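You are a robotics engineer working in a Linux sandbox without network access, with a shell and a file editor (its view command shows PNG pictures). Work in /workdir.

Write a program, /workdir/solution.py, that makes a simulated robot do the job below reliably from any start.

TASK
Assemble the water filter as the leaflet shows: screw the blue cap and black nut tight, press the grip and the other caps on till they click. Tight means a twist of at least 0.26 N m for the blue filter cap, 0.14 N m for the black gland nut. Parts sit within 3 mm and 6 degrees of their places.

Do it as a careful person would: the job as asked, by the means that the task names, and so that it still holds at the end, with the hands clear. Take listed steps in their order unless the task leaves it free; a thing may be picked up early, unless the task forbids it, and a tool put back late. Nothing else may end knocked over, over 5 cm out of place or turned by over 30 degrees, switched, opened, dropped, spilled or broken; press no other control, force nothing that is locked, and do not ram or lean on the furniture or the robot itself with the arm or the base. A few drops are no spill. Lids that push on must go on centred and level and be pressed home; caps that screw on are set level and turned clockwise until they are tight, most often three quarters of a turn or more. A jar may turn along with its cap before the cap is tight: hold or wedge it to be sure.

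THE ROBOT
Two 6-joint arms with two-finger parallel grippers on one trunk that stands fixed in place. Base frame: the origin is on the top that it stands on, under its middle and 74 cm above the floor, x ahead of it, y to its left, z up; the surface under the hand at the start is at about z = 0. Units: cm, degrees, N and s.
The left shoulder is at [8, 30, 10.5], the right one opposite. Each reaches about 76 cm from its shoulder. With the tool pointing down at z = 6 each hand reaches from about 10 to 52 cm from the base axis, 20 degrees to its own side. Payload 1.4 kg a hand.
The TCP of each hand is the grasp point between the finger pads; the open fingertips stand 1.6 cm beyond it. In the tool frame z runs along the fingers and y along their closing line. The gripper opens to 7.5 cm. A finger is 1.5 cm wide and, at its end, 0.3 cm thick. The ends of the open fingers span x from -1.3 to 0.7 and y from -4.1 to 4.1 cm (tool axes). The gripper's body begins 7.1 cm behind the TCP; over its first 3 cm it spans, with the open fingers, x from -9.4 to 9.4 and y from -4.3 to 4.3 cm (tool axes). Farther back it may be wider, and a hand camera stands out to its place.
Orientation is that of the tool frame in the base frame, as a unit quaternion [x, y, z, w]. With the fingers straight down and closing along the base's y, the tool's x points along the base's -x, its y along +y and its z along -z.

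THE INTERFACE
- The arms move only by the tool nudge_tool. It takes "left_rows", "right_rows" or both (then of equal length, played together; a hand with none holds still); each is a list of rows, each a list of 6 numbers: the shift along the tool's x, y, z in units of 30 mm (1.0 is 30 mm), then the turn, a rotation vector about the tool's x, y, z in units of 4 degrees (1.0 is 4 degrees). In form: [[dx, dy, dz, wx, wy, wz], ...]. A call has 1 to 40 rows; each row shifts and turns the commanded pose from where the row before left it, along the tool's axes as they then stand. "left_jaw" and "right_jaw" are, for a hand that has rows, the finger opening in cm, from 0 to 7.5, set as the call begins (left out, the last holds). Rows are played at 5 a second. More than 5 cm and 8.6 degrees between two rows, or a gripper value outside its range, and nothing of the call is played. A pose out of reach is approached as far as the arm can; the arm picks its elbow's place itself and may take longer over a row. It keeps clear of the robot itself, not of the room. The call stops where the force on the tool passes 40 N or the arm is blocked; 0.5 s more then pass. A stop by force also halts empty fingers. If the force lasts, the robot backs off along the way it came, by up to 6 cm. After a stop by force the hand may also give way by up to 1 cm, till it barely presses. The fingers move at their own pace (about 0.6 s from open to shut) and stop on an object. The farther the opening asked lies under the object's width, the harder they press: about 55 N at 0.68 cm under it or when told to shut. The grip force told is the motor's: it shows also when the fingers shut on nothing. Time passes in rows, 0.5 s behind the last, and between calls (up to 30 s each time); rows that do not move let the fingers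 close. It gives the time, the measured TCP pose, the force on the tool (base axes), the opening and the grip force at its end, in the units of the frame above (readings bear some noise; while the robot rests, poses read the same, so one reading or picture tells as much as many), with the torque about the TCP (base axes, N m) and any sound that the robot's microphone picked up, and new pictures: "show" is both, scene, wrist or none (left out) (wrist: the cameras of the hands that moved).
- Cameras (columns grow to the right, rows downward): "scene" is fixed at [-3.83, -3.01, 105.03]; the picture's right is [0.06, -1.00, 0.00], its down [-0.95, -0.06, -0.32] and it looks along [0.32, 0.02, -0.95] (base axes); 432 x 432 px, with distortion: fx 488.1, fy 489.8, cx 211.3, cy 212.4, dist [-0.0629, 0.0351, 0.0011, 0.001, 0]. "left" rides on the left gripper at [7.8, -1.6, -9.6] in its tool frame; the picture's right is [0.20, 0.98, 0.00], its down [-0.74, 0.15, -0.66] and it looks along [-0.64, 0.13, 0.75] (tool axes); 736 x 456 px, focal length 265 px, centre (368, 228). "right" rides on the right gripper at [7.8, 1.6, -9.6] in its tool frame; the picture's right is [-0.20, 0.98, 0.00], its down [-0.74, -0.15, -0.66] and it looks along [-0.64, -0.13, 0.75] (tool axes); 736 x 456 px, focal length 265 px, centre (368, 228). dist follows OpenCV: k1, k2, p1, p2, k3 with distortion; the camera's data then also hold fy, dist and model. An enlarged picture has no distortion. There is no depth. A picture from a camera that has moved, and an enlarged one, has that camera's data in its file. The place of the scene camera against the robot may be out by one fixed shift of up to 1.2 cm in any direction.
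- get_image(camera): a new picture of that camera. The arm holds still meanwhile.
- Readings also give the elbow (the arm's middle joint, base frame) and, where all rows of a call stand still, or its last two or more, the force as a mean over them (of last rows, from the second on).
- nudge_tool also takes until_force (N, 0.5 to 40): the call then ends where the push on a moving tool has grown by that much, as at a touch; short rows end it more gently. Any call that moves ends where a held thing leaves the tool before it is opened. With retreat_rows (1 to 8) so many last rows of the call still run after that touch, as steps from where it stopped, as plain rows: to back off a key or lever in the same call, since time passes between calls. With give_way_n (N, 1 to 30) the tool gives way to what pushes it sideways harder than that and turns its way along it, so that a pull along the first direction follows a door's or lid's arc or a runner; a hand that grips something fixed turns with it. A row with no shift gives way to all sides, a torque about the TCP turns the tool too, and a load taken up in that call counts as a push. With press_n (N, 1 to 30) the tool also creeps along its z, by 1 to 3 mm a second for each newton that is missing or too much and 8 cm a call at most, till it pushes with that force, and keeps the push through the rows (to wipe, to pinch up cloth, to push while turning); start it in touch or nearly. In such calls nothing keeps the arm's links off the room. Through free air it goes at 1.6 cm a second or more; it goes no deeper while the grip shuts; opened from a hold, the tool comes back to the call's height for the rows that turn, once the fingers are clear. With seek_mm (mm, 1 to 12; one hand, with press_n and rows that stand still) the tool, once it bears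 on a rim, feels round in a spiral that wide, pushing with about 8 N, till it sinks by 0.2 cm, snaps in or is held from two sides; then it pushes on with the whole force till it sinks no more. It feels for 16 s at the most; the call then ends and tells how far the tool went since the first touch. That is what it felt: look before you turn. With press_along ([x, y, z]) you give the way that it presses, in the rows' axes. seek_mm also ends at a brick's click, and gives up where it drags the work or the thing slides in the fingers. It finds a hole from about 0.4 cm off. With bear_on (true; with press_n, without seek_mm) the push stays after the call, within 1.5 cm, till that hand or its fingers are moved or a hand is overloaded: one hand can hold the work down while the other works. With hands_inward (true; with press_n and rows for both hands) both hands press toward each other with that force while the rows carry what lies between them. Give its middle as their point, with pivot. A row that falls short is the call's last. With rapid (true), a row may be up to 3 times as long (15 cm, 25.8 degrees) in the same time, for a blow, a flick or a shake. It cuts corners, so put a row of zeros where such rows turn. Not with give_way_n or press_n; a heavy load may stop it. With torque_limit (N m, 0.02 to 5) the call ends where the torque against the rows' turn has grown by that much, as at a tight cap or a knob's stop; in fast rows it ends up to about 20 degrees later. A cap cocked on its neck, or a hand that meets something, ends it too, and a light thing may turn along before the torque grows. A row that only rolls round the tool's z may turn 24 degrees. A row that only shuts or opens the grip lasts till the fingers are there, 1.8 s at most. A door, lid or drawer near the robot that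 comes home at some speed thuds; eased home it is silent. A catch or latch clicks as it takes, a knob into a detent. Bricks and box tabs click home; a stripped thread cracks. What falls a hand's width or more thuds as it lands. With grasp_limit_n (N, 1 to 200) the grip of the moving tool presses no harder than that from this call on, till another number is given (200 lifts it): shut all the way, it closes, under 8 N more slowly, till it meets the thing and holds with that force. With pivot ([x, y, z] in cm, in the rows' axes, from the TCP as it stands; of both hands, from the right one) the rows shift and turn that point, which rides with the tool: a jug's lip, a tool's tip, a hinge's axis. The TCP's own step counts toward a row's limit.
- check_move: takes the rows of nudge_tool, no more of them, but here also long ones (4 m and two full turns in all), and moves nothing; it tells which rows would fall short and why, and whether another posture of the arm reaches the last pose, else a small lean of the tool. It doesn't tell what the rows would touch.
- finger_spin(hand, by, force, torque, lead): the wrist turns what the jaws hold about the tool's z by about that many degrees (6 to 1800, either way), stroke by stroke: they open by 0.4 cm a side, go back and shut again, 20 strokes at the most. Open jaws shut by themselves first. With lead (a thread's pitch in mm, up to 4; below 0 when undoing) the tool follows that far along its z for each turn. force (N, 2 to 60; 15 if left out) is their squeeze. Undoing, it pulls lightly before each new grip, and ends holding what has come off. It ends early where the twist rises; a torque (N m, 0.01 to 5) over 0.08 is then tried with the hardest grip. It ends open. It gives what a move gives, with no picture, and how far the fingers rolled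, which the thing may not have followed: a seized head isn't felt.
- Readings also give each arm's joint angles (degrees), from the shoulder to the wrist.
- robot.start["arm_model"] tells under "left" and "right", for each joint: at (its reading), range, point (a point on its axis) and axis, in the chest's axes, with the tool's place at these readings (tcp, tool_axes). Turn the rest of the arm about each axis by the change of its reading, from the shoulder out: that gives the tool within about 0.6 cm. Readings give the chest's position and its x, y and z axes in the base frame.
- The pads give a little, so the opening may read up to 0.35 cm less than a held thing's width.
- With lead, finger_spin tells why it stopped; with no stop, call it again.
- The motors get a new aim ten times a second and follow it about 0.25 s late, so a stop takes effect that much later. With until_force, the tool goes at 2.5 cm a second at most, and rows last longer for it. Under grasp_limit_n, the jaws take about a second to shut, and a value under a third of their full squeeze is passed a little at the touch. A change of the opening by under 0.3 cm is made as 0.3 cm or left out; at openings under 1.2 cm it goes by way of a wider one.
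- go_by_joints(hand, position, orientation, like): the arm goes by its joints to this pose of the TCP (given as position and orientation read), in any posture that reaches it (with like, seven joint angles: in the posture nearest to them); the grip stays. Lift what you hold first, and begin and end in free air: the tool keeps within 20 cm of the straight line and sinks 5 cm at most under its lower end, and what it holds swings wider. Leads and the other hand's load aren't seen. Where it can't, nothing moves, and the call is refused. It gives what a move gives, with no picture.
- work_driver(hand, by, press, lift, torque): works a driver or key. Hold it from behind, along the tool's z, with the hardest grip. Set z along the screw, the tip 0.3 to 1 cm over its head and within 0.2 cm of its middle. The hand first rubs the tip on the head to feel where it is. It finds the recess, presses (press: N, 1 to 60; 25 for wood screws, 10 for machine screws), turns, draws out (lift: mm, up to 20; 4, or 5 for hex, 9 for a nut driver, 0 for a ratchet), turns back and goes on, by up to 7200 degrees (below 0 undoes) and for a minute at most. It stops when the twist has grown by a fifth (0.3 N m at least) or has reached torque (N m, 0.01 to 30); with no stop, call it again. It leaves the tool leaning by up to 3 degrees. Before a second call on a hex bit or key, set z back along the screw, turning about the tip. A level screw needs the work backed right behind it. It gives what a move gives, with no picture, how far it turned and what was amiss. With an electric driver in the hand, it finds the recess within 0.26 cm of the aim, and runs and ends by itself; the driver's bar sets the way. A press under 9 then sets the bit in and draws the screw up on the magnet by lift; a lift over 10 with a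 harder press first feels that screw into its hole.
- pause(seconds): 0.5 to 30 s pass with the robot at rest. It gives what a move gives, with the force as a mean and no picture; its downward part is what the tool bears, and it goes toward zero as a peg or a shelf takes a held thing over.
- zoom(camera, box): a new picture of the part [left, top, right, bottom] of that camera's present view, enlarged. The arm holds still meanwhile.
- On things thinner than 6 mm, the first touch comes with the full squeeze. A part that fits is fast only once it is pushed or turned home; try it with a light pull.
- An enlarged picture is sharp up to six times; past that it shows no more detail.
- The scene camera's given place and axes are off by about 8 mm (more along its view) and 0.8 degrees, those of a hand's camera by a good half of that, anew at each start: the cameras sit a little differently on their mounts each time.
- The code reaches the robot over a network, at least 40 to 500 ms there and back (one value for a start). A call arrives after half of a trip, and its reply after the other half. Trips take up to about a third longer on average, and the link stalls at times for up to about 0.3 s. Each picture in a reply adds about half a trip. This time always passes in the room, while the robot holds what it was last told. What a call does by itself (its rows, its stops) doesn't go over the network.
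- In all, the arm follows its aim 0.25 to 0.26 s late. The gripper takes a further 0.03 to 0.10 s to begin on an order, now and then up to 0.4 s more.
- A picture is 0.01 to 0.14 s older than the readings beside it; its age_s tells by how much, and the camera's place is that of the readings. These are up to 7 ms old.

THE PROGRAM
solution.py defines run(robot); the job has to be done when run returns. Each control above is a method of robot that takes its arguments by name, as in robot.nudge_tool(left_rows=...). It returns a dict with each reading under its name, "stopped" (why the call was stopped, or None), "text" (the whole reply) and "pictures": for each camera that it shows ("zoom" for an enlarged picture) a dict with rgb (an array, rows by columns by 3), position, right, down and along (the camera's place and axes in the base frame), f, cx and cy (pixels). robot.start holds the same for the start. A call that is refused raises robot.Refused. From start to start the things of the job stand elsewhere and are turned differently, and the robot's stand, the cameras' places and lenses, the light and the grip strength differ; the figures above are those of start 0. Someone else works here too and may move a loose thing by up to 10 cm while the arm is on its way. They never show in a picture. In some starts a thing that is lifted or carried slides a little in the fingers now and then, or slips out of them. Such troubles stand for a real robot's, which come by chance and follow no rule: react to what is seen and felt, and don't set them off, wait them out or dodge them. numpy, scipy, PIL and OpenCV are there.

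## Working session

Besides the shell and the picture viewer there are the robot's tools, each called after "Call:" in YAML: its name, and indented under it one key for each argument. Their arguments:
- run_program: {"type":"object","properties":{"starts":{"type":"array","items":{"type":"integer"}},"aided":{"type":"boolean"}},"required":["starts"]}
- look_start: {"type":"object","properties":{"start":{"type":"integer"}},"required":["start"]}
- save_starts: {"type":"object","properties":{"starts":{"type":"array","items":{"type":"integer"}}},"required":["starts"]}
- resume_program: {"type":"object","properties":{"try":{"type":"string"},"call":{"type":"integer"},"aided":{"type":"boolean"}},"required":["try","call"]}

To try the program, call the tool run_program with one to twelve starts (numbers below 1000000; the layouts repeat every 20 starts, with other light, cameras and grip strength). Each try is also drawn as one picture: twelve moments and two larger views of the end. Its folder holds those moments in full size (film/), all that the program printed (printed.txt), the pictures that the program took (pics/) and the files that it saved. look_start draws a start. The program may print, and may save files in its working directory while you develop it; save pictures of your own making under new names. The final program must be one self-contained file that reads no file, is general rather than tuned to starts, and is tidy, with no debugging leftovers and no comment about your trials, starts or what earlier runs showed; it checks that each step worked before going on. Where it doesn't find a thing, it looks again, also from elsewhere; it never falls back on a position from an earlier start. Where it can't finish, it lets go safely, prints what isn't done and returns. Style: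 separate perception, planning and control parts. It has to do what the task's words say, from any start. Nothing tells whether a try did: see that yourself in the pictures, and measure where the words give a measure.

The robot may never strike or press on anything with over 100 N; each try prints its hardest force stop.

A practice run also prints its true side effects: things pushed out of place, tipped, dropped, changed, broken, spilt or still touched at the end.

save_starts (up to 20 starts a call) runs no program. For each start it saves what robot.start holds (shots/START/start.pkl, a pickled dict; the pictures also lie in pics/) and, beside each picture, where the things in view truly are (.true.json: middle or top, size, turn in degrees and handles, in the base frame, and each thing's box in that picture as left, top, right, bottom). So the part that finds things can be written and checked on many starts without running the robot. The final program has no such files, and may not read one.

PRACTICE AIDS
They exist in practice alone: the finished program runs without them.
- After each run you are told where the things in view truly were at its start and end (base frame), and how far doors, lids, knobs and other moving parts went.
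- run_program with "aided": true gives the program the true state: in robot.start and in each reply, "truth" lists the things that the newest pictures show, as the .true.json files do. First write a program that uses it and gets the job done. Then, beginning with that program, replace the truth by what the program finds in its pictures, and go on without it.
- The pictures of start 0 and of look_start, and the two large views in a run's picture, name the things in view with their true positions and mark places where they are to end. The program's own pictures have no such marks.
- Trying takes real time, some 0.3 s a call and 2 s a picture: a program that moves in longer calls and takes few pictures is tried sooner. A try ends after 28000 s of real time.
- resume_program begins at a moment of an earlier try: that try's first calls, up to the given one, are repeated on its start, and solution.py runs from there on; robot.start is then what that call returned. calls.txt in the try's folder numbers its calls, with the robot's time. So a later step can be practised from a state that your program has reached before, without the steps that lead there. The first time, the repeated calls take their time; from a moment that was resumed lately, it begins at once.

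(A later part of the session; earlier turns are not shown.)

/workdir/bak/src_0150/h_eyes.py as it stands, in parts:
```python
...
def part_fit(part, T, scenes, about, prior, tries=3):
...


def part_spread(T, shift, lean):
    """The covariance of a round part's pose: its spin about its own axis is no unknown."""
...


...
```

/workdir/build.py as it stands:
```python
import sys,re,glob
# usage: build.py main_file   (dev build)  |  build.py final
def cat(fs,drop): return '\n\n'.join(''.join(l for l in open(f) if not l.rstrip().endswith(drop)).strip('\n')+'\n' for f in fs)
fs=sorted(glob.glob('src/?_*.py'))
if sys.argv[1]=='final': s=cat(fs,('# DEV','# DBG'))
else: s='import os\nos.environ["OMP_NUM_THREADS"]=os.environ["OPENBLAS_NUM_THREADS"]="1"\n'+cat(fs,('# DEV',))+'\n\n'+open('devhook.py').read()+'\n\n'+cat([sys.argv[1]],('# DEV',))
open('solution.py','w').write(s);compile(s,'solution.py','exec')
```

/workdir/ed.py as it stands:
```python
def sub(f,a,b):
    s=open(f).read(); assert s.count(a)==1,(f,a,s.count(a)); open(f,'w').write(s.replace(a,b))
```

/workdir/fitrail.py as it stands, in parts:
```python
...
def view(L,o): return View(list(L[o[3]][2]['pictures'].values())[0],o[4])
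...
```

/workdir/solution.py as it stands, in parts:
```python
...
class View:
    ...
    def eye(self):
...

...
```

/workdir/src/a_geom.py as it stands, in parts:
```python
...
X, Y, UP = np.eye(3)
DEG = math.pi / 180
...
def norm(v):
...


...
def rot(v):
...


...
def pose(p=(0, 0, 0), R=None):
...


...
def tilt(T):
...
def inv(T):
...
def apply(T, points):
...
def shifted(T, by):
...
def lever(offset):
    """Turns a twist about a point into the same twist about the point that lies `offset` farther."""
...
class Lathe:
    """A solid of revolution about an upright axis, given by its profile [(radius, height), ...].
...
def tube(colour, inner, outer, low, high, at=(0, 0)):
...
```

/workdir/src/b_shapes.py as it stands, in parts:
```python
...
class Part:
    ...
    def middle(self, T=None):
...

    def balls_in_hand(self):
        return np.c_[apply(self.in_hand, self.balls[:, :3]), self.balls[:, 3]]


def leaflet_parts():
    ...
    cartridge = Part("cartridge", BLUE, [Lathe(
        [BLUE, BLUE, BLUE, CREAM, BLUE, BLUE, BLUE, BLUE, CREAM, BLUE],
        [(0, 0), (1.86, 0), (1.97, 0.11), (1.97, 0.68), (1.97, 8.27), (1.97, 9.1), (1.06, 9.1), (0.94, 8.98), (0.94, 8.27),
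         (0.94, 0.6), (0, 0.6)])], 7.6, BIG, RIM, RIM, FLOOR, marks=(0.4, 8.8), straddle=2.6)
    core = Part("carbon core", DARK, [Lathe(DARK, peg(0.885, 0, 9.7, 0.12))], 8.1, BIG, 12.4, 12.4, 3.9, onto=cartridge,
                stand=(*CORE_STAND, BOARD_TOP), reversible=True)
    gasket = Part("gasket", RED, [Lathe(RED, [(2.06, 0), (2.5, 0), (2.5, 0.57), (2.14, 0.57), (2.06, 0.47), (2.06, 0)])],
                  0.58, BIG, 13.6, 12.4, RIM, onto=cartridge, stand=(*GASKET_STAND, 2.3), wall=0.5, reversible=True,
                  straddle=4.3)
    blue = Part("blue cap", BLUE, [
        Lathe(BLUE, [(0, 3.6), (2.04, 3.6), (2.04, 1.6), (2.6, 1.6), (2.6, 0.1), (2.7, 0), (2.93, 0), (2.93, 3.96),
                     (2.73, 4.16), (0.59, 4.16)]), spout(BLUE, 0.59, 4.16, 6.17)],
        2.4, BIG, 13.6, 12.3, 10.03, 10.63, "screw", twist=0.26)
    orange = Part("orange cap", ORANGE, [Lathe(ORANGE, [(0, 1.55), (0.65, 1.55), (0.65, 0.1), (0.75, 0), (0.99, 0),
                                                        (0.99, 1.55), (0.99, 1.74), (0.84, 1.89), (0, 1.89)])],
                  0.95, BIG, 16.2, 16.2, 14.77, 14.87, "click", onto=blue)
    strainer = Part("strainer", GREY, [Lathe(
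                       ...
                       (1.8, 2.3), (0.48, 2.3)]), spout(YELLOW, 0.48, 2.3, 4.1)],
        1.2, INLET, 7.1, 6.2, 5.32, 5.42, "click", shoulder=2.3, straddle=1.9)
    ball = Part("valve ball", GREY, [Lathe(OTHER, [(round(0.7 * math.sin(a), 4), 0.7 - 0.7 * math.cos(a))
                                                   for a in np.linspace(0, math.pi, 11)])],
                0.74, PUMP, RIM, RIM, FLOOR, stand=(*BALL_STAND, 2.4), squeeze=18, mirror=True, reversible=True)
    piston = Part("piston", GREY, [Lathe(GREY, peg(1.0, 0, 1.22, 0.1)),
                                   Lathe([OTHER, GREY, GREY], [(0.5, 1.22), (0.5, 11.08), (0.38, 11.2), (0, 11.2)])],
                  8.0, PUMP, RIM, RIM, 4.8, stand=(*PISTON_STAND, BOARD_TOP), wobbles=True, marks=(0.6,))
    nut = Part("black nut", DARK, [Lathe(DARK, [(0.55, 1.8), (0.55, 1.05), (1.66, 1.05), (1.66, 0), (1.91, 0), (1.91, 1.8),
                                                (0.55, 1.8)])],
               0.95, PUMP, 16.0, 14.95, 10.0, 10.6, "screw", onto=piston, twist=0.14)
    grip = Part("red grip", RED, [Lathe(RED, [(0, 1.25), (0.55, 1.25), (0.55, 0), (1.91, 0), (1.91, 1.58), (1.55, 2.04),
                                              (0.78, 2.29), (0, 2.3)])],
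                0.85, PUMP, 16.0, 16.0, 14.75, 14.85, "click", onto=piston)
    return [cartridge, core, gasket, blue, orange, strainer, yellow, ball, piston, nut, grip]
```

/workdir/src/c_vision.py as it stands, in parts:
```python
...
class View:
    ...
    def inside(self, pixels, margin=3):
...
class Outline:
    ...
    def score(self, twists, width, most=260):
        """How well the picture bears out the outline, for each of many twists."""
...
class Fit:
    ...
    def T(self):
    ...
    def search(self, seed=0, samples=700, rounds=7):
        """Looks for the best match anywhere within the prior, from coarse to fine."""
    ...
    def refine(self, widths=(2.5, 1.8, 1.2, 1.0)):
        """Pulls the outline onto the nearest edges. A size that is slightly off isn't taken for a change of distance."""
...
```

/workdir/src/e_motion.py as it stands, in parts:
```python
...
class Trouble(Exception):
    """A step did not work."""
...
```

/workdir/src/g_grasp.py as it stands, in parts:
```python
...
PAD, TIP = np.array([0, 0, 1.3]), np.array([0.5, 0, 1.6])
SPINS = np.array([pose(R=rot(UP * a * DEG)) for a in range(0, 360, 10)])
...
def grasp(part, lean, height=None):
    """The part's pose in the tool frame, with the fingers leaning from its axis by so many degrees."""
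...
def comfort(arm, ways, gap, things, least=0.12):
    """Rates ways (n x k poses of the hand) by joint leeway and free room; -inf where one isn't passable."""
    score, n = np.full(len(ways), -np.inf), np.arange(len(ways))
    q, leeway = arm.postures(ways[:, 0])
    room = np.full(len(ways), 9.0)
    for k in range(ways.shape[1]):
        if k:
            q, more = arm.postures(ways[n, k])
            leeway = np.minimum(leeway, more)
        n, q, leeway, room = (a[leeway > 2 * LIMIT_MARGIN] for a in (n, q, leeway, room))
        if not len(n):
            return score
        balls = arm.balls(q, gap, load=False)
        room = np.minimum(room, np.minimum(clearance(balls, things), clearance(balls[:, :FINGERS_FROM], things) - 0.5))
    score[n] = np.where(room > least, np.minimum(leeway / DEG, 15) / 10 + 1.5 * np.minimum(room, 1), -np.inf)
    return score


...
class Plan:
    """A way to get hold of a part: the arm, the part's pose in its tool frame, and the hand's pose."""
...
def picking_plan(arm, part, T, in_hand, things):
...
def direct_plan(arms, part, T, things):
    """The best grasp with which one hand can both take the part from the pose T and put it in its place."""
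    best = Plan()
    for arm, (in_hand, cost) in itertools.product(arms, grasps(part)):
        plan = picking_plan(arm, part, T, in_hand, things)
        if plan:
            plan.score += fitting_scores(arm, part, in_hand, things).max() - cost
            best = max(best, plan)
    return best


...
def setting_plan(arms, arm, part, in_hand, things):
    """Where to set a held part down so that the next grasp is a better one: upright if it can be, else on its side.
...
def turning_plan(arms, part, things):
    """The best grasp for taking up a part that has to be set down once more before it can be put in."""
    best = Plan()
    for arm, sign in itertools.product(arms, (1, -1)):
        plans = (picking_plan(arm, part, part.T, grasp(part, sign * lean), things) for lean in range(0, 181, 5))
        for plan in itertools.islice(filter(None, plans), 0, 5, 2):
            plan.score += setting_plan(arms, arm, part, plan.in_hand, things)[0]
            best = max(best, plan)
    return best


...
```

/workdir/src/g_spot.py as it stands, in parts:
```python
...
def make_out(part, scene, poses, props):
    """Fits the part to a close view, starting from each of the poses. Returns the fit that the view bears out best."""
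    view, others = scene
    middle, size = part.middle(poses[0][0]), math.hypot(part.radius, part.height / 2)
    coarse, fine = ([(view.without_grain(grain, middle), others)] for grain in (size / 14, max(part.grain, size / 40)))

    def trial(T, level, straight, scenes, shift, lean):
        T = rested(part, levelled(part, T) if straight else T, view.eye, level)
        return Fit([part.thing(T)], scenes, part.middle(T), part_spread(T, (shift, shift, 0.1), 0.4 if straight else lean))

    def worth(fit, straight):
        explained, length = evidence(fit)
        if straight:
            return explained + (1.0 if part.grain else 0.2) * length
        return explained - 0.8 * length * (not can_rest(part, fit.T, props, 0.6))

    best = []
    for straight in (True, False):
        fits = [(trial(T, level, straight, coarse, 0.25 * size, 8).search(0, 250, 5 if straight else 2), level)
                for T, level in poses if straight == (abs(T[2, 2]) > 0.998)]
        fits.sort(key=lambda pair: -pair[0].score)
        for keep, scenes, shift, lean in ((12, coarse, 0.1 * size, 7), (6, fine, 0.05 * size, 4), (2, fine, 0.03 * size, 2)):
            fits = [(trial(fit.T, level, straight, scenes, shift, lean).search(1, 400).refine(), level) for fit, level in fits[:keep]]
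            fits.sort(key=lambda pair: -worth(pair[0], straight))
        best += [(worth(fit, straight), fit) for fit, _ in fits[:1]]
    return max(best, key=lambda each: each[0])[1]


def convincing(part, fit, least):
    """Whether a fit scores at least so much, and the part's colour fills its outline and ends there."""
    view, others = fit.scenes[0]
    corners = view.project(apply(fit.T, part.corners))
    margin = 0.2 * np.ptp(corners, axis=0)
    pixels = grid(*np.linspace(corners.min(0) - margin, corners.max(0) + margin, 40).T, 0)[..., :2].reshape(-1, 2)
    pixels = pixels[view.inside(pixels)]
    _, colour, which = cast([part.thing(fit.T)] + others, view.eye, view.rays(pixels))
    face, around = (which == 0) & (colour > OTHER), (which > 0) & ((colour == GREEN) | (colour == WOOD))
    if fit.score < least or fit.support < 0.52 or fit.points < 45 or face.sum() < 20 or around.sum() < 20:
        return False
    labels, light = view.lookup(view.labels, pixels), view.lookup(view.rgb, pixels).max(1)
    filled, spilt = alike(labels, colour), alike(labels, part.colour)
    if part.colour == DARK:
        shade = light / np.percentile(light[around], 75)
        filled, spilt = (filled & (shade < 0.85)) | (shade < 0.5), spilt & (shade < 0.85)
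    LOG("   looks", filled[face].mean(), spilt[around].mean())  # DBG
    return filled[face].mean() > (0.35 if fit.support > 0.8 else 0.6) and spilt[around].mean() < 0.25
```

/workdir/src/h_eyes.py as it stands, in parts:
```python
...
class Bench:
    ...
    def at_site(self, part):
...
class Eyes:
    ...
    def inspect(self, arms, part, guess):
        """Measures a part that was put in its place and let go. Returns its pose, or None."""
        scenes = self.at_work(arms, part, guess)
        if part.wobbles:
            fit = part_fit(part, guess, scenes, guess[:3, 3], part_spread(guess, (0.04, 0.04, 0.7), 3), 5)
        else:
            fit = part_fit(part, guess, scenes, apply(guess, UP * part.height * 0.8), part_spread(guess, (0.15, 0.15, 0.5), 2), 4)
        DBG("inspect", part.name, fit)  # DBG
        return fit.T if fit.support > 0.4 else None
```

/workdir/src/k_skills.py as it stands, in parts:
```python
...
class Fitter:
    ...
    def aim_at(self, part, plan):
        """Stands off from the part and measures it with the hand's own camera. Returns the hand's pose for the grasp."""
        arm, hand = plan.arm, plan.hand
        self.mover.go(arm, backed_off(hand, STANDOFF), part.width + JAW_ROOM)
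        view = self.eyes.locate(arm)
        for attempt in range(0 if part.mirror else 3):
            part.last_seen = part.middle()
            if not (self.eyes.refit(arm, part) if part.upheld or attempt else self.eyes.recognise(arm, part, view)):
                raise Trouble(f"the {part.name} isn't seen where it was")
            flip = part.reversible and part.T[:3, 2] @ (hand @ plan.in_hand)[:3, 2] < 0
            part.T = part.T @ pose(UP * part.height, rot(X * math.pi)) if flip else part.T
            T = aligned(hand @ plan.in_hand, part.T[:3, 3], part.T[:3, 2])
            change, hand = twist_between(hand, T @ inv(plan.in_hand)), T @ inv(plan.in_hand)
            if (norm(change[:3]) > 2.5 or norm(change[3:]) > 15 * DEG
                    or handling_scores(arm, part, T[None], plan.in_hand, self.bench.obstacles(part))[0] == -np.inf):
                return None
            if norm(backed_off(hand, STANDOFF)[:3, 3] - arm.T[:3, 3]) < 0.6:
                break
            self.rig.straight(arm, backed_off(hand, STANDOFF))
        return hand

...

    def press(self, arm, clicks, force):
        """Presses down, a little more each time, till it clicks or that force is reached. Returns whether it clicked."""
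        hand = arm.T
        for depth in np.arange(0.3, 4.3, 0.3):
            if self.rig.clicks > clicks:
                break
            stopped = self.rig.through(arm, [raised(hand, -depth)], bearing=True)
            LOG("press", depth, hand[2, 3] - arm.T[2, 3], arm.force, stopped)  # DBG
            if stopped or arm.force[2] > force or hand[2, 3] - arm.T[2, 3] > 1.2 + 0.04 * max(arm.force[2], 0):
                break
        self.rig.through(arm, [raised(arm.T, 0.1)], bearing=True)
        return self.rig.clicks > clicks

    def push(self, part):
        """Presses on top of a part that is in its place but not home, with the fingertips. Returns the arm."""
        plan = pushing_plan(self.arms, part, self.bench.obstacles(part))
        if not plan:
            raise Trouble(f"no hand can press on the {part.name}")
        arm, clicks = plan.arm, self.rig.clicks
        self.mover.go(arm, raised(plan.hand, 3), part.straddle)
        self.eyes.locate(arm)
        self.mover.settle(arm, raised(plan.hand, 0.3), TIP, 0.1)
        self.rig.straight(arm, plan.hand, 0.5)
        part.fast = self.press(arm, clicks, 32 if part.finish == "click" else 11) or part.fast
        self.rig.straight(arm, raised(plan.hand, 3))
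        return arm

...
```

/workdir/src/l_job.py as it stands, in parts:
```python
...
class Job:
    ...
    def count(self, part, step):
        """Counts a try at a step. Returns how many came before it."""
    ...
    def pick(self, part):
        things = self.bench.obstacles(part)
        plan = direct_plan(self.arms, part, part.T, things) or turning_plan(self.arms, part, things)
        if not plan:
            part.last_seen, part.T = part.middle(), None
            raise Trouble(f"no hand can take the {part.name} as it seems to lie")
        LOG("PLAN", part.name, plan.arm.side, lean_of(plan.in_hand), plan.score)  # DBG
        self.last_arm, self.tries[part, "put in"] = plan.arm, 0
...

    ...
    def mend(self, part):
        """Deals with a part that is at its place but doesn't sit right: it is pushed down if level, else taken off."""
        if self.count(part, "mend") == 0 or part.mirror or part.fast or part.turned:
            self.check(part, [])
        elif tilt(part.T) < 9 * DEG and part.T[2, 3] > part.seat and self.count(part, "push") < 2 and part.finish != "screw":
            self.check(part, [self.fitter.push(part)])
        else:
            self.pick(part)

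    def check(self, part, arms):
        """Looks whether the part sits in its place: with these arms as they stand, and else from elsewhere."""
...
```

```bash
cd /workdir && cat src/e_motion.py src/f_look.py && cat t22.py
```

```text
from src.d_arm import *  # DEV
# =====================================================================================================================
# PLANNING: free paths
# =====================================================================================================================

LIMIT_MARGIN = 1.5 * DEG
FREE_AIR, PATH_MARGIN = 1.2, 2.0
UPPER_ARM, FINGERS_FROM = 5, 28


class Trouble(Exception):
    """A step did not work."""


def clearance(balls, things, other=None):
    """The least gap between each row of balls and the things, or the balls of the other arm."""
    moving = balls[:, UPPER_ARM:]
    least = np.full(len(balls), 9.0)
    for thing in things:
        local = apply(inv(thing.T), moving[..., :3])
        for solid in thing.solids:
            near = np.linalg.norm(local - solid.centre, axis=-1) - moving[..., 3] < solid.bound + 4
            if near.any():
                np.minimum.at(least, np.nonzero(near)[0], solid.gap(local[near]) - moving[..., 3][near])
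    own = balls[:, 16:, None], balls[:, None, :UPPER_ARM]
    pairs = [own] if other is None else [own, (balls[:, :, None], other[None, None])]
    for a, b in pairs:
        least = np.minimum(least, (np.linalg.norm(a[..., :3] - b[..., :3], axis=-1) - a[..., 3] - b[..., 3]).min((1, 2)))
    return least


def between(a, b, step=2 * DEG):
    return np.linspace(a, b, max(2, math.ceil(np.abs((b - a) * [1, 1, 1, 0.7, 0.7, 0.5]).max() / step) + 1))


def line(A, B, step=0.5, turn=2 * DEG):
    """Poses on the straight way from A to B, without A."""
    twist = twist_between(A, B)
    n = max(1, math.ceil(max(norm(twist[:3]) / step, norm(twist[3:]) / turn)))
    return np.array([twisted(A, twist * (k + 1) / n, A[:3, 3]) for k in range(n)])


def arc(T, centre, turn, rise=0.0):
    """Poses that swing T about an upright axis, without T."""
    shares = np.linspace(0, 1, int(abs(turn) / (3 * DEG)) + 2)[1:]
    return np.array([twisted(T, np.r_[UP * rise, UP * turn] * share, centre) for share in shares])


def way_out(arm, q, things):
    """Postures that lead from q straight out into free air. Only q, if it is there already or has no such way."""
    T, ways = arm.true_poses(q[None])[0], [(-math.inf, q[None])]
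    if clearance(arm.balls(q[None]), things)[0] < FREE_AIR:
        for direction in [UP] if arm.held else [unit(UP - T[:3, 2]), UP, -T[:3, 2]]:
            way, leeway = arm.postures([shifted(T, by * direction) for by in np.arange(0.5, 12, 0.5)])
            room = clearance(arm.balls(way), things)
            count = np.argmax(room > FREE_AIR + 0.3) + 1
            if room[count - 1] > FREE_AIR and leeway[:count].min() > -0.5 * DEG:
                ways.append((room[:count].min() - 0.01 * count, np.vstack([q, way[:count]])))
    return max(ways, key=lambda pair: pair[0])[1]


def find_path(arm, goal, things, other):
    """Postures from the present one to the goal that keep clear of everything, or None."""
    def room(q):
        return clearance(arm.balls(q), things, other)

    ends = np.array([arm.q, goal])
    tight = np.minimum(room(ends) - 0.15, PATH_MARGIN)

    def free(a, b):
        q = between(a, b)
        need = np.minimum(PATH_MARGIN, (tight + 4 * np.abs(q[:, None] - ends).max(2)).min(1))
        return bool(np.all(room(q) >= need))

    if free(*ends):
        return between(*ends)
    rng = np.random.default_rng(0)
    raised = np.array([shifted(T, UP * h) @ pose(R=rot(-Y * p * DEG)) for T in arm.true_poses(ends)
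                       for h in (2, 4, 7, 11, 16) for p in (0, 12, 25, 40)])
    q, leeway = arm.postures(raised)
    mixed = ends[0] + rng.random((260, 1)) * (ends[1] - ends[0]) + rng.normal(size=(260, 6)) * rng.uniform(0.1, 0.7, (260, 1))
    vias = np.vstack([q[leeway > LIMIT_MARGIN], mixed[arm.chain.leeway(mixed) > LIMIT_MARGIN]])
    vias = vias[room(vias) > PATH_MARGIN]
    nodes = np.vstack([ends, vias])
    cost = np.linalg.norm((nodes[:, None] - nodes) * [1, 1, 1, 0.8, 0.8, 0.6], axis=2) + 0.15
    checked = set()
    for _ in range(400):
        total, before = dijkstra(cost, indices=0, return_predecessors=True)
        if total[1] > 1e5:
            break
        route = [1]
        while route[-1]:
            route.append(before[route[-1]])
        legs = list(zip(route[:0:-1], route[-2::-1]))
        for leg in legs:
            if leg not in checked and not free(nodes[leg[0]], nodes[leg[1]]):
                cost[leg] = cost[leg[::-1]] = 1e6
                break
            checked.add(leg)
        else:
            return np.vstack([between(nodes[a], nodes[b])[k > 0:] for k, (a, b) in enumerate(legs)])
    return None


# =====================================================================================================================
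# CONTROL: the robot's calls
# =====================================================================================================================

def rows_along(start, poses, step, turn):
    """Rows of nudge_tool that lead through the poses, no longer than step (cm) and turn (degrees) on the way to each."""
    poses = [start, *poses]
    moves = np.array([twist_between(A, B) for A, B in zip(poses, poses[1:])])
    effort = np.maximum(np.linalg.norm(moves[:, :3], axis=1) / step, np.linalg.norm(moves[:, 3:], axis=1) / (turn * DEG))
    marks = np.r_[0, np.cumsum(effort + 1e-9)]
    pace = np.ones(math.ceil(marks[-1]) + (marks[-1] > 2))
    pace[[0, -1]] = 0.5
    rows, now = [], start
    for mark in np.cumsum(pace) / pace.sum() * marks[-1]:
        k = min(np.searchsorted(marks, mark, side="right"), len(moves)) - 1
        T = twisted(poses[k], moves[k] * (mark - marks[k]) / (marks[k + 1] - marks[k]), poses[k][:3, 3])
        local = inv(now) @ T
        rows.append([*map(float, local[:3, 3] / 3), *map(float, rotvec(local[:3, :3]) / (4 * DEG))])
        now = T
    return rows


STILL = [0.0] * 6


class Rig:
    """Sends the robot's calls and keeps both arms' readings up to date."""

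    def __init__(self, robot):
        self.robot = robot
        self.arms = {side: Arm(robot.start, side) for side in ("left", "right")}
        self.reply = robot.start
        self.clicks = 0

    def other(self, arm):
        return self.arms["left" if arm.side == "right" else "right"]

    def call(self, name, **arguments):
        try:
            self.reply = getattr(self.robot, name)(**arguments)
        except self.robot.Refused as refusal:
            raise Trouble(f"the robot refused {name}: {refusal}") from refusal
        self.clicks += any(word in str(self.reply.get("heard")) for word in ("snap", "click"))
        if "left_position" in self.reply:
            for arm in self.arms.values():
                arm.read(self.reply)
        return self.reply

    def play(self, arm, rows, jaw=None, **options):
        """Plays rows with one hand. Returns why the call was stopped, or None."""
        if jaw is not None:
            options[arm.side + "_jaw"] = float(np.clip(jaw, 0, 7.5))
        for k in range(0, len(rows), 40):
            stopped = self.call("nudge_tool", **{arm.side + "_rows": rows[k:k + 40]}, **options)["stopped"]
            if stopped:
                return stopped
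        return None

    def follow(self, arm, postures, step=4.2, turn=7.6, bearing=False, **options):
        """Plays a path. A hand that is bearing on something goes on from its last aim, not from where it is."""
        poses = arm.chain.forward(postures)[0]
        stopped = self.play(arm, rows_along(arm.aim if bearing else arm.reading, poses, step, turn), **options)
        arm.aim = arm.reading if stopped else poses[-1]
        return stopped

    def through(self, arm, poses, step=2.0, turn=5.0, **options):
        """Moves the hand through true poses."""
        q, leeway = arm.postures(poses)
        if leeway.min() < min(-1.0 * DEG, arm.postures(arm.T[None])[1][0] - 0.5 * DEG):
            raise Trouble(f"the {arm.side} hand can't reach along its way")
        return self.follow(arm, q, step, turn, **options)

    def straight(self, arm, goal, step=2.0, turn=5.0, **options):
        return self.through(arm, line(arm.T, goal, 1.0, 4 * DEG), step, turn, **options)

    def jaw(self, arm, opening, **options):
        self.play(arm, [STILL] * 3, opening, **options)

    def picture(self, arm, box=None):
        """A view of the hand's camera, whole or enlarged."""
        if box is None:
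            picture = self.call("get_image", camera=arm.side)["pictures"][arm.side]
        else:
            picture = self.call("zoom", camera=arm.side, box=[int(round(b)) for b in box])["pictures"]["zoom"]
        arm.note(camera_pose(picture) @ inv(arm.told_mount))
        return View(picture, arm.T @ arm.mount, arm.gains)
from src.e_motion import *  # DEV
# =====================================================================================================================
# PLANNING: places to look from
# =====================================================================================================================

FOCAL, PICTURE = 265.0, np.array([736, 456])


def viewpoints(arm, target, distance, elevation, count=1200, seed=0, pixels=((250, 90), (490, 170))):
    """Reachable postures from which the hand's camera has the target in the free part of its picture."""
    rng = np.random.default_rng(seed)
    bearing, rise = rng.uniform(0, 2 * math.pi, count), rng.uniform(*elevation, count) * DEG
    back = np.c_[np.cos(bearing) * np.cos(rise), np.sin(bearing) * np.cos(rise), np.sin(rise)]
    sight = unit(np.c_[(rng.uniform(*pixels, (count, 2)) - PICTURE / 2) / FOCAL, np.ones(count)])
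    aim = Rotation.from_rotvec(unit(np.cross(sight, -back)) * np.arccos(np.clip(-(sight * back).sum(1), -1, 1))[:, None])
    cameras = np.tile(np.eye(4), (count, 1, 1))
    cameras[:, :3, :3] = (Rotation.from_rotvec(back * rng.uniform(0, 2 * math.pi, (count, 1))) * aim).as_matrix()
    cameras[:, :3, 3] = target + back * rng.uniform(*distance, (count, 1))
    q, leeway = arm.postures(cameras @ inv(arm.mount))
    return q[leeway > 3 * DEG], cameras[leeway > 3 * DEG]


def zoom_box(arm, points, pad=1.0, most=5.5):
    """The box of the arm's picture that holds these points with a margin (cm), or None if that is most of it."""
    q = apply(inv(arm.T @ arm.mount), points)
    q[:, 2] = np.maximum(q[:, 2], 2)
    pixels, margin = q[:, :2] / q[:, 2:] * FOCAL + PICTURE / 2, pad * FOCAL / q[:, 2:]
    low, high = np.clip((pixels - margin).min(0), 0, PICTURE), np.clip((pixels + margin).max(0), 0, PICTURE)
    share = max(((high - low) / PICTURE).max(), 1 / most)
    if share > 0.85:
        return None
    corner = np.clip((low + high - share * PICTURE) / 2, 0, (1 - share) * PICTURE)
    return [*corner, *(corner + share * PICTURE)]
from sv import *
import sys
from src.g_grasp import *
import pickle
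st=pickle.load(open('shots/0/start.pkl','rb'))
for s in [int(a) for a in sys.argv[1:]]:
    T={}
    for k in (0,20): T={**truth(s+k),**T}
    b=T['filter pump body']['centre']; W=pose([-b[0],-b[1],0]); B=Bench(); B.base=W;B.board_found=True;B.unknown_height=0
    arms=[Arm(st,x) for x in('left','right')]
    for a in arms: a.set_work(W,0,0)
    lf=T.get('water filter leaflet'); B.leaflet=W@pose([*lf['centre'][:2],0],rot(UP*(lf['yaw']+90)*DEG))@pose([-9.65,0,0]) if lf else pose([19,0,0])
    for p in B.parts:
        t=[t for n,t in T.items() if p.name.split()[0 if 'cap' in p.name else -1] in n.split()]
        if p.T is None and t:
            t=t[0];c=apply(W,t['centre']); tl=t['tilt']*DEG; ax=np.array([np.sign(c[0])*math.sin(tl),0,math.cos(tl)]); p.T=axis_pose(c-ax*p.height/2,ax)
    for p in B.parts:
        if p.T is None: print(s,p.name,'unknown'); p.T=pose((*p.site,p.seat)); p.placed=True; continue
        out=[];t0=time.time()
        for step in range(5):
            things=B.obstacles(p); plan=direct_plan(arms,p,p.T,things); L=lambda pl:round(math.degrees(math.atan2(-pl.in_hand[0,2],-pl.in_hand[2,2])))
            if plan: out.append(f'direct {plan.arm.side} {L(plan)} {plan.score:.1f}'); break
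            plan=turning_plan(arms,p,things)
            if not plan: out.append('NONE'); break
            sc,down,rest=setting_plan(arms,plan.arm,p,plan.in_hand,things)
            out.append(f'turn {plan.arm.side} {L(plan)} {plan.score:.1f} down {tilt(down)/DEG:.0f} at {p.middle(rest)[:2].round()} rest {tilt(rest)/DEG:.0f}'); p.T=rest
        if len(out)>1 or not plan or L(plan)>40: print(s,p.name,out,f'{time.time()-t0:.1f}s',flush=True)
        p.T=pose((*p.site,p.seat)); p.placed=True
```

```bash
cd /workdir && cat > e1.py <<'EOF'
from ed import sub
f='src/g_spot.py'
sub(f,'''            fits = [(trial(fit.T, level, straight, scenes, shift, lean).search(1, 400).refine(), level) for fit, level in fits[:keep]]
''','''            starts = [(fit.T, level) for fit, level in fits[:keep]]
            starts += [(part.flipped(T), level) for T, level in starts[:1] if not part.reversible]
            fits = [(trial(T, level, straight, scenes, shift, lean).search(1, 400).refine(), level) for T, level in starts]
''')
sub(f,'''    if fit.score < least or fit.support < 0.52 or fit.points < 45 or face.sum() < 20 or around.sum() < 20:
        return False
''','''    if (fit.score < least or fit.support < 0.52 or fit.points < 45 or min(face.sum(), around.sum()) < 20
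            or view.inside(corners).mean() < 0.65):
        return False
''')
sub(f,'''    return filled[face].mean() > (0.35 if fit.support > 0.8 else 0.6) and spilt[around].mean() < 0.25''',
'''    own, sure = face & (colour == part.colour), fit.support > 0.8
    return (filled[face].mean() > (0.35 if sure else 0.6) and filled[own].sum() >= 0.25 * own.sum()
            and spilt[around].mean() < (0.5 if sure else 0.25))''')
f='src/b_shapes.py'
sub(f,'''    def balls_in_hand(self):''','''    def flipped(self, T):
        return T @ pose(UP * self.height, rot(X * math.pi))

    def balls_in_hand(self):''')
sub(f,'(0.55, 1.05), (1.66, 1.05), (1.66, 0),','(0.55, 1.05), (1.74, 1.05), (1.74, 0),')
sub(f,'straddle=4.3','straddle=4.5')
f='src/k_skills.py'
sub(f,'part.T @ pose(UP * part.height, rot(X * math.pi)) if flip','part.flipped(part.T) if flip')
sub(f,'def press(self, arm, clicks, force):','def press(self, arm, clicks, force, travel=1.2):')
sub(f,'> 1.2 + 0.04 * max','> travel + 0.04 * max')
sub(f,'''        part.fast = self.press(arm, clicks, 32 if part.finish == "click" else 11) or part.fast
''','''        travel = max((plan.hand @ plan.in_hand)[2, 3] - part.seat + 0.9, 1.2)
        part.fast = self.press(arm, clicks, 32 if part.finish == "click" else 11, travel) or part.fast
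''')
f='src/g_grasp.py'
sub(f,'''    best = Plan()
    for arm, lean in itertools.product(arms, range(10, 46, 5)):
        in_hand = shifted(grasp(part, lean, part.shoulder), TIP - PAD)
        hands = part.T @ SPINS @ inv(in_hand)
''','''    best, face = Plan(), apply(part.T, UP * part.shoulder)
    upright = pose((*(part.site if part.wall else face[:2]), face[2] - part.shoulder + part.radius * math.sin(tilt(part.T))))
    for arm, lean in itertools.product(arms, range(10, 46, 5)):
        in_hand = shifted(grasp(part, lean, part.shoulder), TIP - PAD)
        hands = upright @ SPINS @ inv(in_hand)
''')
sub(f,'''    for arm, sign in itertools.product(arms, (1, -1)):
        plans = (picking_plan(arm, part, part.T, grasp(part, sign * lean), things) for lean in range(0, 181, 5))
        for plan in itertools.islice(filter(None, plans), 0, 5, 2):
            plan.score += setting_plan(arms, arm, part, plan.in_hand, things)[0]
            best = max(best, plan)
    return best
''','''    for height in (part.grip_at, part.grip_at - 0.45, part.grip_at + 0.45):
        for arm, sign in itertools.product(arms, (1, -1)):
            plans = (picking_plan(arm, part, part.T, grasp(part, sign * lean, height), things) for lean in range(0, 181, 5))
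            for plan in itertools.islice(filter(None, plans), 0, 5, 2):
                plan.score += setting_plan(arms, arm, part, plan.in_hand, things)[0]
                best = max(best, plan)
        if best:
            break
    return best
''')
sub(f,'''    """Rates ways (n x k poses of the hand) by joint leeway and free room; -inf where one isn't passable."""''',
'''    """Rates ways (n x k poses of the hand) by joint leeway, free room and reach across; -inf where one isn't passable."""''')
sub(f,'''    score[n] = np.where(room > least, np.minimum(leeway / DEG, 15) / 10 + 1.5 * np.minimum(room, 1), -np.inf)
''','''    across = np.maximum(q[:, 0] / DEG - 50, 0) / 25
    score[n] = np.where(room > least, np.minimum(leeway / DEG, 15) / 10 + 1.5 * np.minimum(room, 1) - across, -np.inf)
''')
f='src/h_eyes.py'
sub(f,'''            fit = part_fit(part, guess, scenes, apply(guess, UP * part.height * 0.8), part_spread(guess, (0.15, 0.15, 0.5), 2), 4)
''','''            prior = part_spread(guess, (0.15, 0.15, 0.5), 6 if part.wall else 2)
            fit = part_fit(part, guess, scenes, apply(guess, UP * part.height * 0.8), prior, 4)
''')
f='src/l_job.py'
sub(f,'''        """Deals with a part that is at its place but doesn't sit right: it is pushed down if level, else taken off."""
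        if self.count(part, "mend") == 0 or part.mirror or part.fast or part.turned:
            self.check(part, [])
        elif tilt(part.T) < 9 * DEG and part.T[2, 3] > part.seat and self.count(part, "push") < 2 and part.finish != "screw":
            self.check(part, [self.fitter.push(part)])
        else:
''','''        """Deals with a part that is at its place but doesn't sit right: it is pushed down if it can be, else taken off.

        A ring that still hangs a little high round its neck after that is left for its cap to press down."""
        lean, proud = tilt(part.T) / DEG, part.T[2, 3] - part.seat
        hangs = part.wall and lean < 22 and proud < 1.3 and norm(part.T[:2, 3] - part.site) < 0.6
        if self.count(part, "mend") == 0 or part.mirror or part.fast or part.turned:
            self.check(part, [])
        elif (hangs or lean < 9 and proud > 0 and part.finish != "screw") and self.count(part, "push") < 2:
            self.check(part, [self.fitter.push(part)])
        elif hangs:
            part.T, part.placed = pose((*part.site, part.seat)), True
        else:
''')
sub(f,'''            part.last_seen, part.T = part.middle(), None
            raise Trouble(f"no hand''','''            part.last_seen, self.tries[part, "mend"] = part.middle(), 0
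            part.T = part.T if self.bench.at_site(part) else None
            raise Trouble(f"no hand''')
EOF
python e1.py && grep -n "def lever\|def tube" -A12 src/a_geom.py | head -50; cat m5.py; cat devhook.py
```

```text
105:def lever(offset):
106-    """Turns a twist about a point into the same twist about the point that lies `offset` farther."""
107-    M = np.eye(6)
108-    M[:3, 3:] = np.cross(np.eye(3), offset).T
109-    return M
110-
111-
112-MESH, OTHER, GREEN, WOOD, GREY, DARK, BLUE, RED, ORANGE, YELLOW, CREAM = range(-1, 10)
113-
114-
115-class Lathe:
116-    """A solid of revolution about an upright axis, given by its profile [(radius, height), ...].
117-
--
228:def tube(colour, inner, outer, low, high, at=(0, 0)):
229-    return Lathe(colour, [(outer, low), (outer, high), (inner, high), (inner, low)], at)
230-
231-
232-class Thing:
233-    """Solids that move together."""
234-
235-    def __init__(self, solids, T=None):
236-        self.solids = solids
237-        self.T = np.eye(4) if T is None else T
238-
239-    def at(self, T):
240-        return Thing(self.solids, T)
_run=run; SETBACKS=Exception
def run(robot):
    _run(Logged(robot)); LOG('END')
import pickle as _pk, time as _tm, os as _os
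np.set_printoptions(precision=2,suppress=True,linewidth=200)
_R=[None]
class Logged:
    """dev only: records calls and replies"""
    most=1500; limit=5000
    def __init__(s, robot, n=0):
        s.t0=_tm.time()
        s._r=robot; s.start=robot.start; s.Refused=robot.Refused; s.n=n; s.t=0; _R[0]=s
        s._f=open('log.stream','wb'); s._put('start',{},robot.start); s._l=open('dbg.txt','w'); _os.makedirs('dbg',exist_ok=True)
    def _put(s,name,kw,r):
        if isinstance(r,dict):
            s.t=r.get('time',s.t)
            r=dict(r); r['pictures']={k:{**p,'rgb':cv2.imencode('.jpg',np.asarray(p['rgb']),[cv2.IMWRITE_JPEG_QUALITY,97,cv2.IMWRITE_JPEG_SAMPLING_FACTOR,cv2.IMWRITE_JPEG_SAMPLING_FACTOR_444])[1]} for k,p in r.get('pictures',{}).items()}
        _pk.dump((name,kw,r),s._f); s._f.flush()
    def __getattr__(s,name):
        def f(**kw):
            s.n+=1
            if s.n>s.most or _tm.time()-s.t0>s.limit: LOG('WATCHDOG'); raise SystemExit('watchdog')
            try: r=getattr(s._r,name)(**kw)
            except s.Refused as e:
                s._put(name,kw,str(e)); raise
            s._put(name,kw,r)
            odd={k:str(v)[:110] for k,v in r.items() if not k.startswith(('left','right','chest','taken','stops so')) and 'times;' not in k and k not in('text','time','pictures','truth') and v is not None}
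            if odd: LOG('  !',name,odd)
            return r
        return f
def LOG(*a):
    s=_R[0]; print(f'[{s.n} {s.t:.0f}s {(_tm.time()-s.t0)/60:.0f}m]',*[round(x,2) if isinstance(x,float) else x for x in a],file=s._l,flush=True)
def DBG(kind,name,fit):
    s=_R[0]; LOG('   ',kind,name,fit.twist[:3],fit.twist[3:]/DEG,'sup',fit.support,fit.count,'sc',float(fit.score))
    ims=[]
    for v,others in fit.scenes:
        im=(255*(v.rgb[:,:,::-1]/255.)**.7).astype(np.uint8).copy()
        o=Outline(v,[t.at(fit.motion@t.T) for t in fit.things],others,np.zeros(3),5.0)
        if len(o):
            for p,m,c in zip(o.pixels,*o.measure(1.0)): cv2.circle(im,(int(p[0]*16),int(p[1]*16)),14,(0,255,0) if abs(m)<1.2 and c>.15 else (255,0,255),-1,cv2.LINE_AA,4)
        cv2.putText(im,f'{s.n} {kind} {name} {fit.support:.2f}',(5,20),0,.7,(0,0,255),2); ims.append(im)
    if kind in('compare','inspect','refit','inhand','pin','examine'):
        sol=lambda t:[(type(x).__name__,vars(x)) for x in t.solids]
        with open('scenes.stream','ab') as f: _pk.dump((s.n,kind,name,fit.T,[(cv2.imencode('.jpg',v.rgb,[1,96])[1],v.f,v.centre,v.T,[(sol(t),t.T) for t in o]) for v,o in fit.scenes]),f)
    for k,im in enumerate(ims): cv2.imwrite(f'dbg/{s.n:04d}_{kind}{k}.jpg',im,[cv2.IMWRITE_JPEG_QUALITY,85])
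def SAVE(F,tag=''):
    import sys,types; m=types.ModuleType(Fitter.__module__); m.__dict__.update(globals()); sys.modules[Fitter.__module__]=m
    r=F.rig.robot; rep=F.rig.reply; F.rig.robot=None; F.rig.reply={}
    _pk.dump(F,open(f'ck_{r.n}.pkl','wb')); F.rig.robot=r; F.rig.reply=rep; LOG('SAVE',tag)
class _U(_pk.Unpickler):
    def find_class(s,m,n): return globals()[n] if n in globals() and m.split('.')[0] not in('numpy','scipy','builtins') else super().find_class(m,n)
def RESTORE(robot,run,n):
    F=_U(open(f'/workdir/runs/{run}/ck_{n}.pkl','rb')).load(); F.rig.robot=Logged(robot,n)
    for p,q in zip(F.bench.parts,leaflet_parts()):
        for k,v in vars(q).items():
            if k not in('T','in_hand','placed','onto','fast','turned','upheld','misses','last_seen'): setattr(p,k,v)
    F.rig.call('pause',seconds=.5); return F
START=int(_os.getcwd().split('start')[-1]) if 'start' in _os.getcwd() else 0
def TRUTH():
    import json; T={}
    for k in range(3):
      for c in ('scene','left','right'):
        fn=f'/workdir/shots/{START%20+20*k}/pics/000_{c}.true.json'
        if _os.path.exists(fn):
            for t in json.load(open(fn))['things']: T.setdefault(t['name'],t)
    return T
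def TRUE(p):
    t=[t for n,t in TRUTH().items() if p.name.split()[0 if 'cap' in p.name else -1] in n.split()]
    return t[0] if t else None
_bugs=[0]
def TROUBLE(e):
    LOG('TROUBLE',e)
    if not isinstance(e,Trouble):
        import traceback; LOG('BUG',traceback.format_exc()); _bugs[0]+=1
        if _bugs[0]>2: raise SystemExit('bugs')
def WAKE(F):
    up=[[0,0,-.5,0,0,0]]+[[0,0,-.5,0,-1,0]]*4
    F.rig.call('nudge_tool',left_rows=up,right_rows=up)
    for a in F.arms: F.eyes.find_mount(a)
def AIDED(F):
    TR=TRUTH(); b=TR['filter pump body']['centre']; W=pose([-b[0],-b[1],0]); F.bench.base=W; F.bench.board_found=True; F.bench.unknown_height=0
    for a in F.arms: a.set_work(W,0,0)
    lf=TR['water filter leaflet']; F.bench.leaflet=W@pose([*lf['centre'][:2],0],rot(UP*(lf['yaw']+90)*DEG))@pose([-9.65,0,0])
    for p in F.bench.parts:
        t=TRUE(p)
        if p.T is None and t:
            c=apply(W,t['centre']); tl=t['tilt']*DEG; ax=np.array([np.sign(c[0])*math.sin(tl),0,math.cos(tl)]); p.T=axis_pose(c-ax*p.height/2,ax)
    WAKE(F)
    for a in F.arms:
        F.mover.look_at(a,np.array([[0,0,4.]]),(30,38),(45,80),[]); F.eyes.locate(a); F.mover.park(a); F.eyes.locate(a)
def KEEP(tag,scenes,F):
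    sol=lambda t:[(type(x).__name__,vars(x)) for x in t.solids]
    with open('survey.stream','ab') as f: _pk.dump((tag,F.bench.base,[(cv2.imencode('.png',v.rgb)[1],v.f,v.centre,v.T,[(sol(t),t.T) for t in o],side,balls) for v,o,side,balls in scenes]),f)
```

```bash
cd /workdir && export OMP_NUM_THREADS=1 OPENBLAS_NUM_THREADS=1 && grep -n "lever(\|tube(" src/*.py; python - <<'EOF'
from ed import sub
sub('src/a_geom.py','''def lever(offset):
    """Turns a twist about a point into the same twist about the point that lies `offset` farther."""
    M = np.eye(6)
    M[:3, 3:] = np.cross(np.eye(3), offset).T
    return M


''','')
sub('src/a_geom.py','''def tube(colour, inner, outer, low, high, at=(0, 0)):
    return Lathe(colour, [(outer, low), (outer, high), (inner, high), (inner, low)], at)


''','')
EOF
python build.py m5.py && python chk.py solution.py; (timeout 500 python t23.py 0 z > v/o0.txt 2>&1 &  timeout 500 python t23.py 1 z > v/o1.txt 2>&1; wait); cat v/o0.txt v/o1.txt
```

```text
src/a_geom.py:105:def lever(offset):
src/a_geom.py:228:def tube(colour, inner, outer, low, high, at=(0, 0)):
UNDEFINED x top
UNDEFINED y top
UNDEFINED z top
UNDEFINED t top
UNDEFINED xs top
UNDEFINED r top
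UNDEFINED a top
UNDEFINED lean top
UNDEFINED bearing top
UNDEFINED outward top
unused RESTORE
unused AIDED
unused KEEP
200 24 blue cap real False tilt 0 0 e 0.1 sc 1.08 sup 0.97 [-0.  0.  1.] [] 1.2s
200 34 strainer real False tilt 0 0 e 0.06 sc 1.24 sup 0.67 [0. 0. 1.] [] 0.9s
201 142 blue cap other True tilt 0 0 e 5.37 sc 1.02 sup 0.79 [ 0. -0.  1.] [0.85 0.  ] 2.6s
203 19 black nut real False tilt 0 0 e 0.03 sc 1.02 sup 0.74 [-0.01 -0.01  1.  ] [] 1.2s
205 36 blue cap real False tilt 1 0 e 0.06 sc 1.07 sup 0.83 [-0.   -0.01  1.  ] [] 1.3s
205 459 red grip other True tilt 0 0 e 6.13 sc 1.38 sup 0.83 [-0.01  0.    1.  ] [0.92 0.  ] 1.4s
205 465 red grip other True tilt 0 0 e 5.88 sc 1.32 sup 0.76 [ 0. -0.  1.] [0.95 0.  ] 1.3s
206 26 orange cap real True tilt 88 90 e 0.09 sc 0.96 sup 0.8 [-0.97  0.23  0.03] [0.96 0.01] 2.6s
206 237 orange cap real True tilt 88 90 e 0.07 sc 1.03 sup 0.78 [ 0.97 -0.23  0.04] [0.97 0.01] 2.1s
206 241 orange cap real True tilt 88 90 e 0.07 sc 1.02 sup 0.78 [ 0.97 -0.23  0.04] [0.93 0.01] 1.9s
207 19 yellow cap real True tilt 124 128 e 1.22 sc 0.69 sup 0.54 [-0.01  0.83 -0.55] [0.98 0.01] 1.7s
207 250 orange cap other True tilt 0 0 e 17.27 sc 0.93 sup 0.84 [-0.   -0.01  1.  ] [0.59 0.  ] 1.4s
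207 255 orange cap other True tilt 0 0 e 17.27 sc 0.98 sup 0.89 [-0. -0.  1.] [0.42 0.  ] 1.5s
207 261 orange cap other True tilt 0 0 e 17.19 sc 1.17 sup 0.88 [0.01 0.   1.  ] [0.9 0. ] 1.5s
207 539 red grip other True tilt 0 0 e 8.0 sc 1.35 sup 0.85 [-0. -0.  1.] [0.94 0.  ] 1.4s
210 19 yellow cap real False tilt 1 0 e 0.06 sc 1.17 sup 0.99 [-0.01 -0.01  1.  ] [] 1.2s
211 456 black nut other True tilt 180 0 e 41.18 sc 0.85 sup 0.78 [ 0. -0. -1.] [0.99 0.18] 2.4s
211 463 black nut other True tilt 180 0 e 41.18 sc 0.84 sup 0.74 [-0. -0. -1.] [0.99 0.02] 3.3s
211 470 black nut other True tilt 180 0 e 41.12 sc 0.79 sup 0.69 [ 0.  0. -1.] [0.98 0.17] 3.1s
211 480 black nut other True tilt 177 0 e 41.19 sc 0.95 sup 0.71 [-0.03 -0.05 -1.  ] [0.99 0.03] 2.0s
211 487 black nut other True tilt 180 0 e 41.13 sc 0.81 sup 0.64 [-0.  0. -1.] [0.99 0.22] 1.7s
215 159 blue cap other True tilt 139 140 e 2.28 sc 0.83 sup 0.85 [ 0.36  0.54 -0.76] [0.95 0.  ] 2.2s
141 scenes
201 139 blue cap other True tilt 0 0 e 5.2 sc 0.97 sup 0.83 [0. 0. 1.] [0.93 0.  ] 2.0s
203 48 cartridge other True tilt 88 51 e 26.84 sc 1.65 sup 0.97 [-0.49 -0.87  0.04] [0.99 0.01] 2.0s
205 457 red grip real True tilt 0 0 e 6.16 sc 1.43 sup 0.86 [-0.01  0.    1.  ] [0.92 0.  ] 1.2s
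205 462 red grip other True tilt 0 0 e 5.95 sc 1.3 sup 0.79 [-0. -0.  1.] [0.93 0.  ] 1.3s
205 483 red grip other True tilt 0 0 e 15.75 sc 1.44 sup 0.9 [-0. -0.  1.] [0.98 0.  ] 1.3s
206 235 orange cap real True tilt 87 90 e 0.06 sc 1.0 sup 0.79 [ 0.97 -0.23  0.04] [0.96 0.01] 2.0s
206 239 orange cap real True tilt 87 90 e 0.07 sc 1.0 sup 0.78 [ 0.97 -0.23  0.04] [0.97 0.01] 3.5s
206 243 orange cap real True tilt 87 90 e 0.08 sc 0.99 sup 0.76 [ 0.97 -0.23  0.04] [0.95 0.01] 1.9s
207 252 orange cap other True tilt 0 0 e 17.27 sc 0.94 sup 0.88 [-0.   -0.01  1.  ] [0.55 0.  ] 1.4s
207 258 orange cap other True tilt 0 0 e 17.21 sc 1.04 sup 0.89 [-0.01 -0.    1.  ] [0.67 0.  ] 1.3s
207 342 yellow cap other True tilt 90 128 e 26.64 sc 1.27 sup 0.85 [ 0.66  0.75 -0.  ] [0.96 0.02] 1.8s
207 542 red grip other True tilt 0 0 e 7.92 sc 1.36 sup 0.88 [-0. -0.  1.] [0.98 0.  ] 1.2s
210 131 blue cap real True tilt 54 18 e 1.59 sc 1.2 sup 0.88 [-0.81  0.03  0.59] [0.97 0.  ] 2.0s
211 321 yellow cap other True tilt 90 128 e 17.18 sc 1.26 sup 0.95 [-0.18  0.98  0.01] [0.95 0.02] 2.1s
211 452 black nut other True tilt 180 0 e 41.1 sc 0.81 sup 0.7 [ 0.01  0.   -1.  ] [0.92 0.02] 1.7s
211 467 black nut other True tilt 180 0 e 41.12 sc 0.85 sup 0.79 [-0.  0. -1.] [0.96 0.03] 1.7s
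211 474 black nut other True tilt 180 0 e 41.18 sc 0.81 sup 0.86 [-0.  0. -1.] [0.83 0.09] 1.6s
211 483 black nut other True tilt 180 0 e 41.14 sc 0.89 sup 0.78 [-0.  0. -1.] [0.97 0.02] 1.7s
215 155 blue cap other True tilt 135 140 e 1.68 sc 0.71 sup 0.55 [ 0.37 -0.61 -0.7 ] [0.92 0.07] 2.0s
215 175 blue cap other True tilt 92 140 e 15.5 sc 1.12 sup 0.74 [ 0.34  0.94 -0.04] [0.99 0.02] 2.1s
t61 23 blue cap real False tilt 0 0 e 0.11 sc 1.15 sup 0.95 [-0.01  0.    1.  ] [] 1.3s
141 scenes
```

```bash
cd /workdir && export OMP_NUM_THREADS=1 OPENBLAS_NUM_THREADS=1 && python - <<'EOF'
from ed import sub
f='src/g_spot.py'
sub(f,'''    if (fit.score < least or fit.support < 0.52 or fit.points < 45 or min(face.sum(), around.sum()) < 20
            or view.inside(corners).mean() < 0.65):
''','''    own, sure = face & (colour == part.colour), fit.support > 0.8
    if (fit.score < least or fit.support < 0.52 or fit.points < 45 or min(face.sum(), around.sum()) < 20
            or view.inside(corners).mean() < (0.4 if sure else 0.65)):
''')
sub(f,'''    own, sure = face & (colour == part.colour), fit.support > 0.8
    return (''','''    return (''')
EOF
(timeout 280 python t22.py 0 1 2 3 4 5 6 7 8 9 > v/o0.txt 2>&1 &  timeout 280 python t22.py 10 11 12 13 14 15 16 17 18 19 > v/o1.txt 2>&1; wait); cut -c1-260 v/o0.txt v/o1.txt
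```

```text
0 red grip ['direct left 45 3.7'] 0.2s
3 cartridge ['turn right 85 3.4 down 90 at [  3. -34.] rest 90', 'direct right 55 3.0'] 2.0s
3 red grip ['turn left 0 4.2 down 0 at [ 3. 18.] rest 0', 'direct left 25 4.6'] 8.1s
5 black nut ['direct left 45 3.0'] 0.5s
6 orange cap ['turn right 100 0.5 down 90 at [ -2. -26.] rest 90', 'direct right 55 3.0'] 5.8s
7 yellow cap ['turn left 145 0.1 down 100 at [-2. 22.] rest 90', 'direct left 55 3.1'] 5.9s
8 strainer unknown
10 orange cap ['turn right -145 -2.3 down 110 at [ -2. -26.] rest 90', 'direct right 60 2.8'] 12.0s
11 yellow cap ['turn left -90 3.4 down 90 at [-2. 22.] rest 90', 'direct left 55 2.8'] 10.8s
15 blue cap ['turn right -100 3.0 down 90 at [ -2. -34.] rest 90', 'direct right 55 4.0'] 11.6s
17 cartridge ['direct right 65 2.1'] 0.1s
18 black nut ['direct left 45 3.4'] 0.3s
```

```bash
cd /workdir && python build.py m5.py && cp -r src bak/src_024 && (nohup sh -c 'for i in $(seq 1 100); do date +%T; top -b -n 2 -d 2 | awk "/^top/{n++} n==2" | head -14 | cut -c1-100; sleep 56; done' > v/cpu.txt 2>&1 &) ; sleep 1
```

```text
(no output)
```

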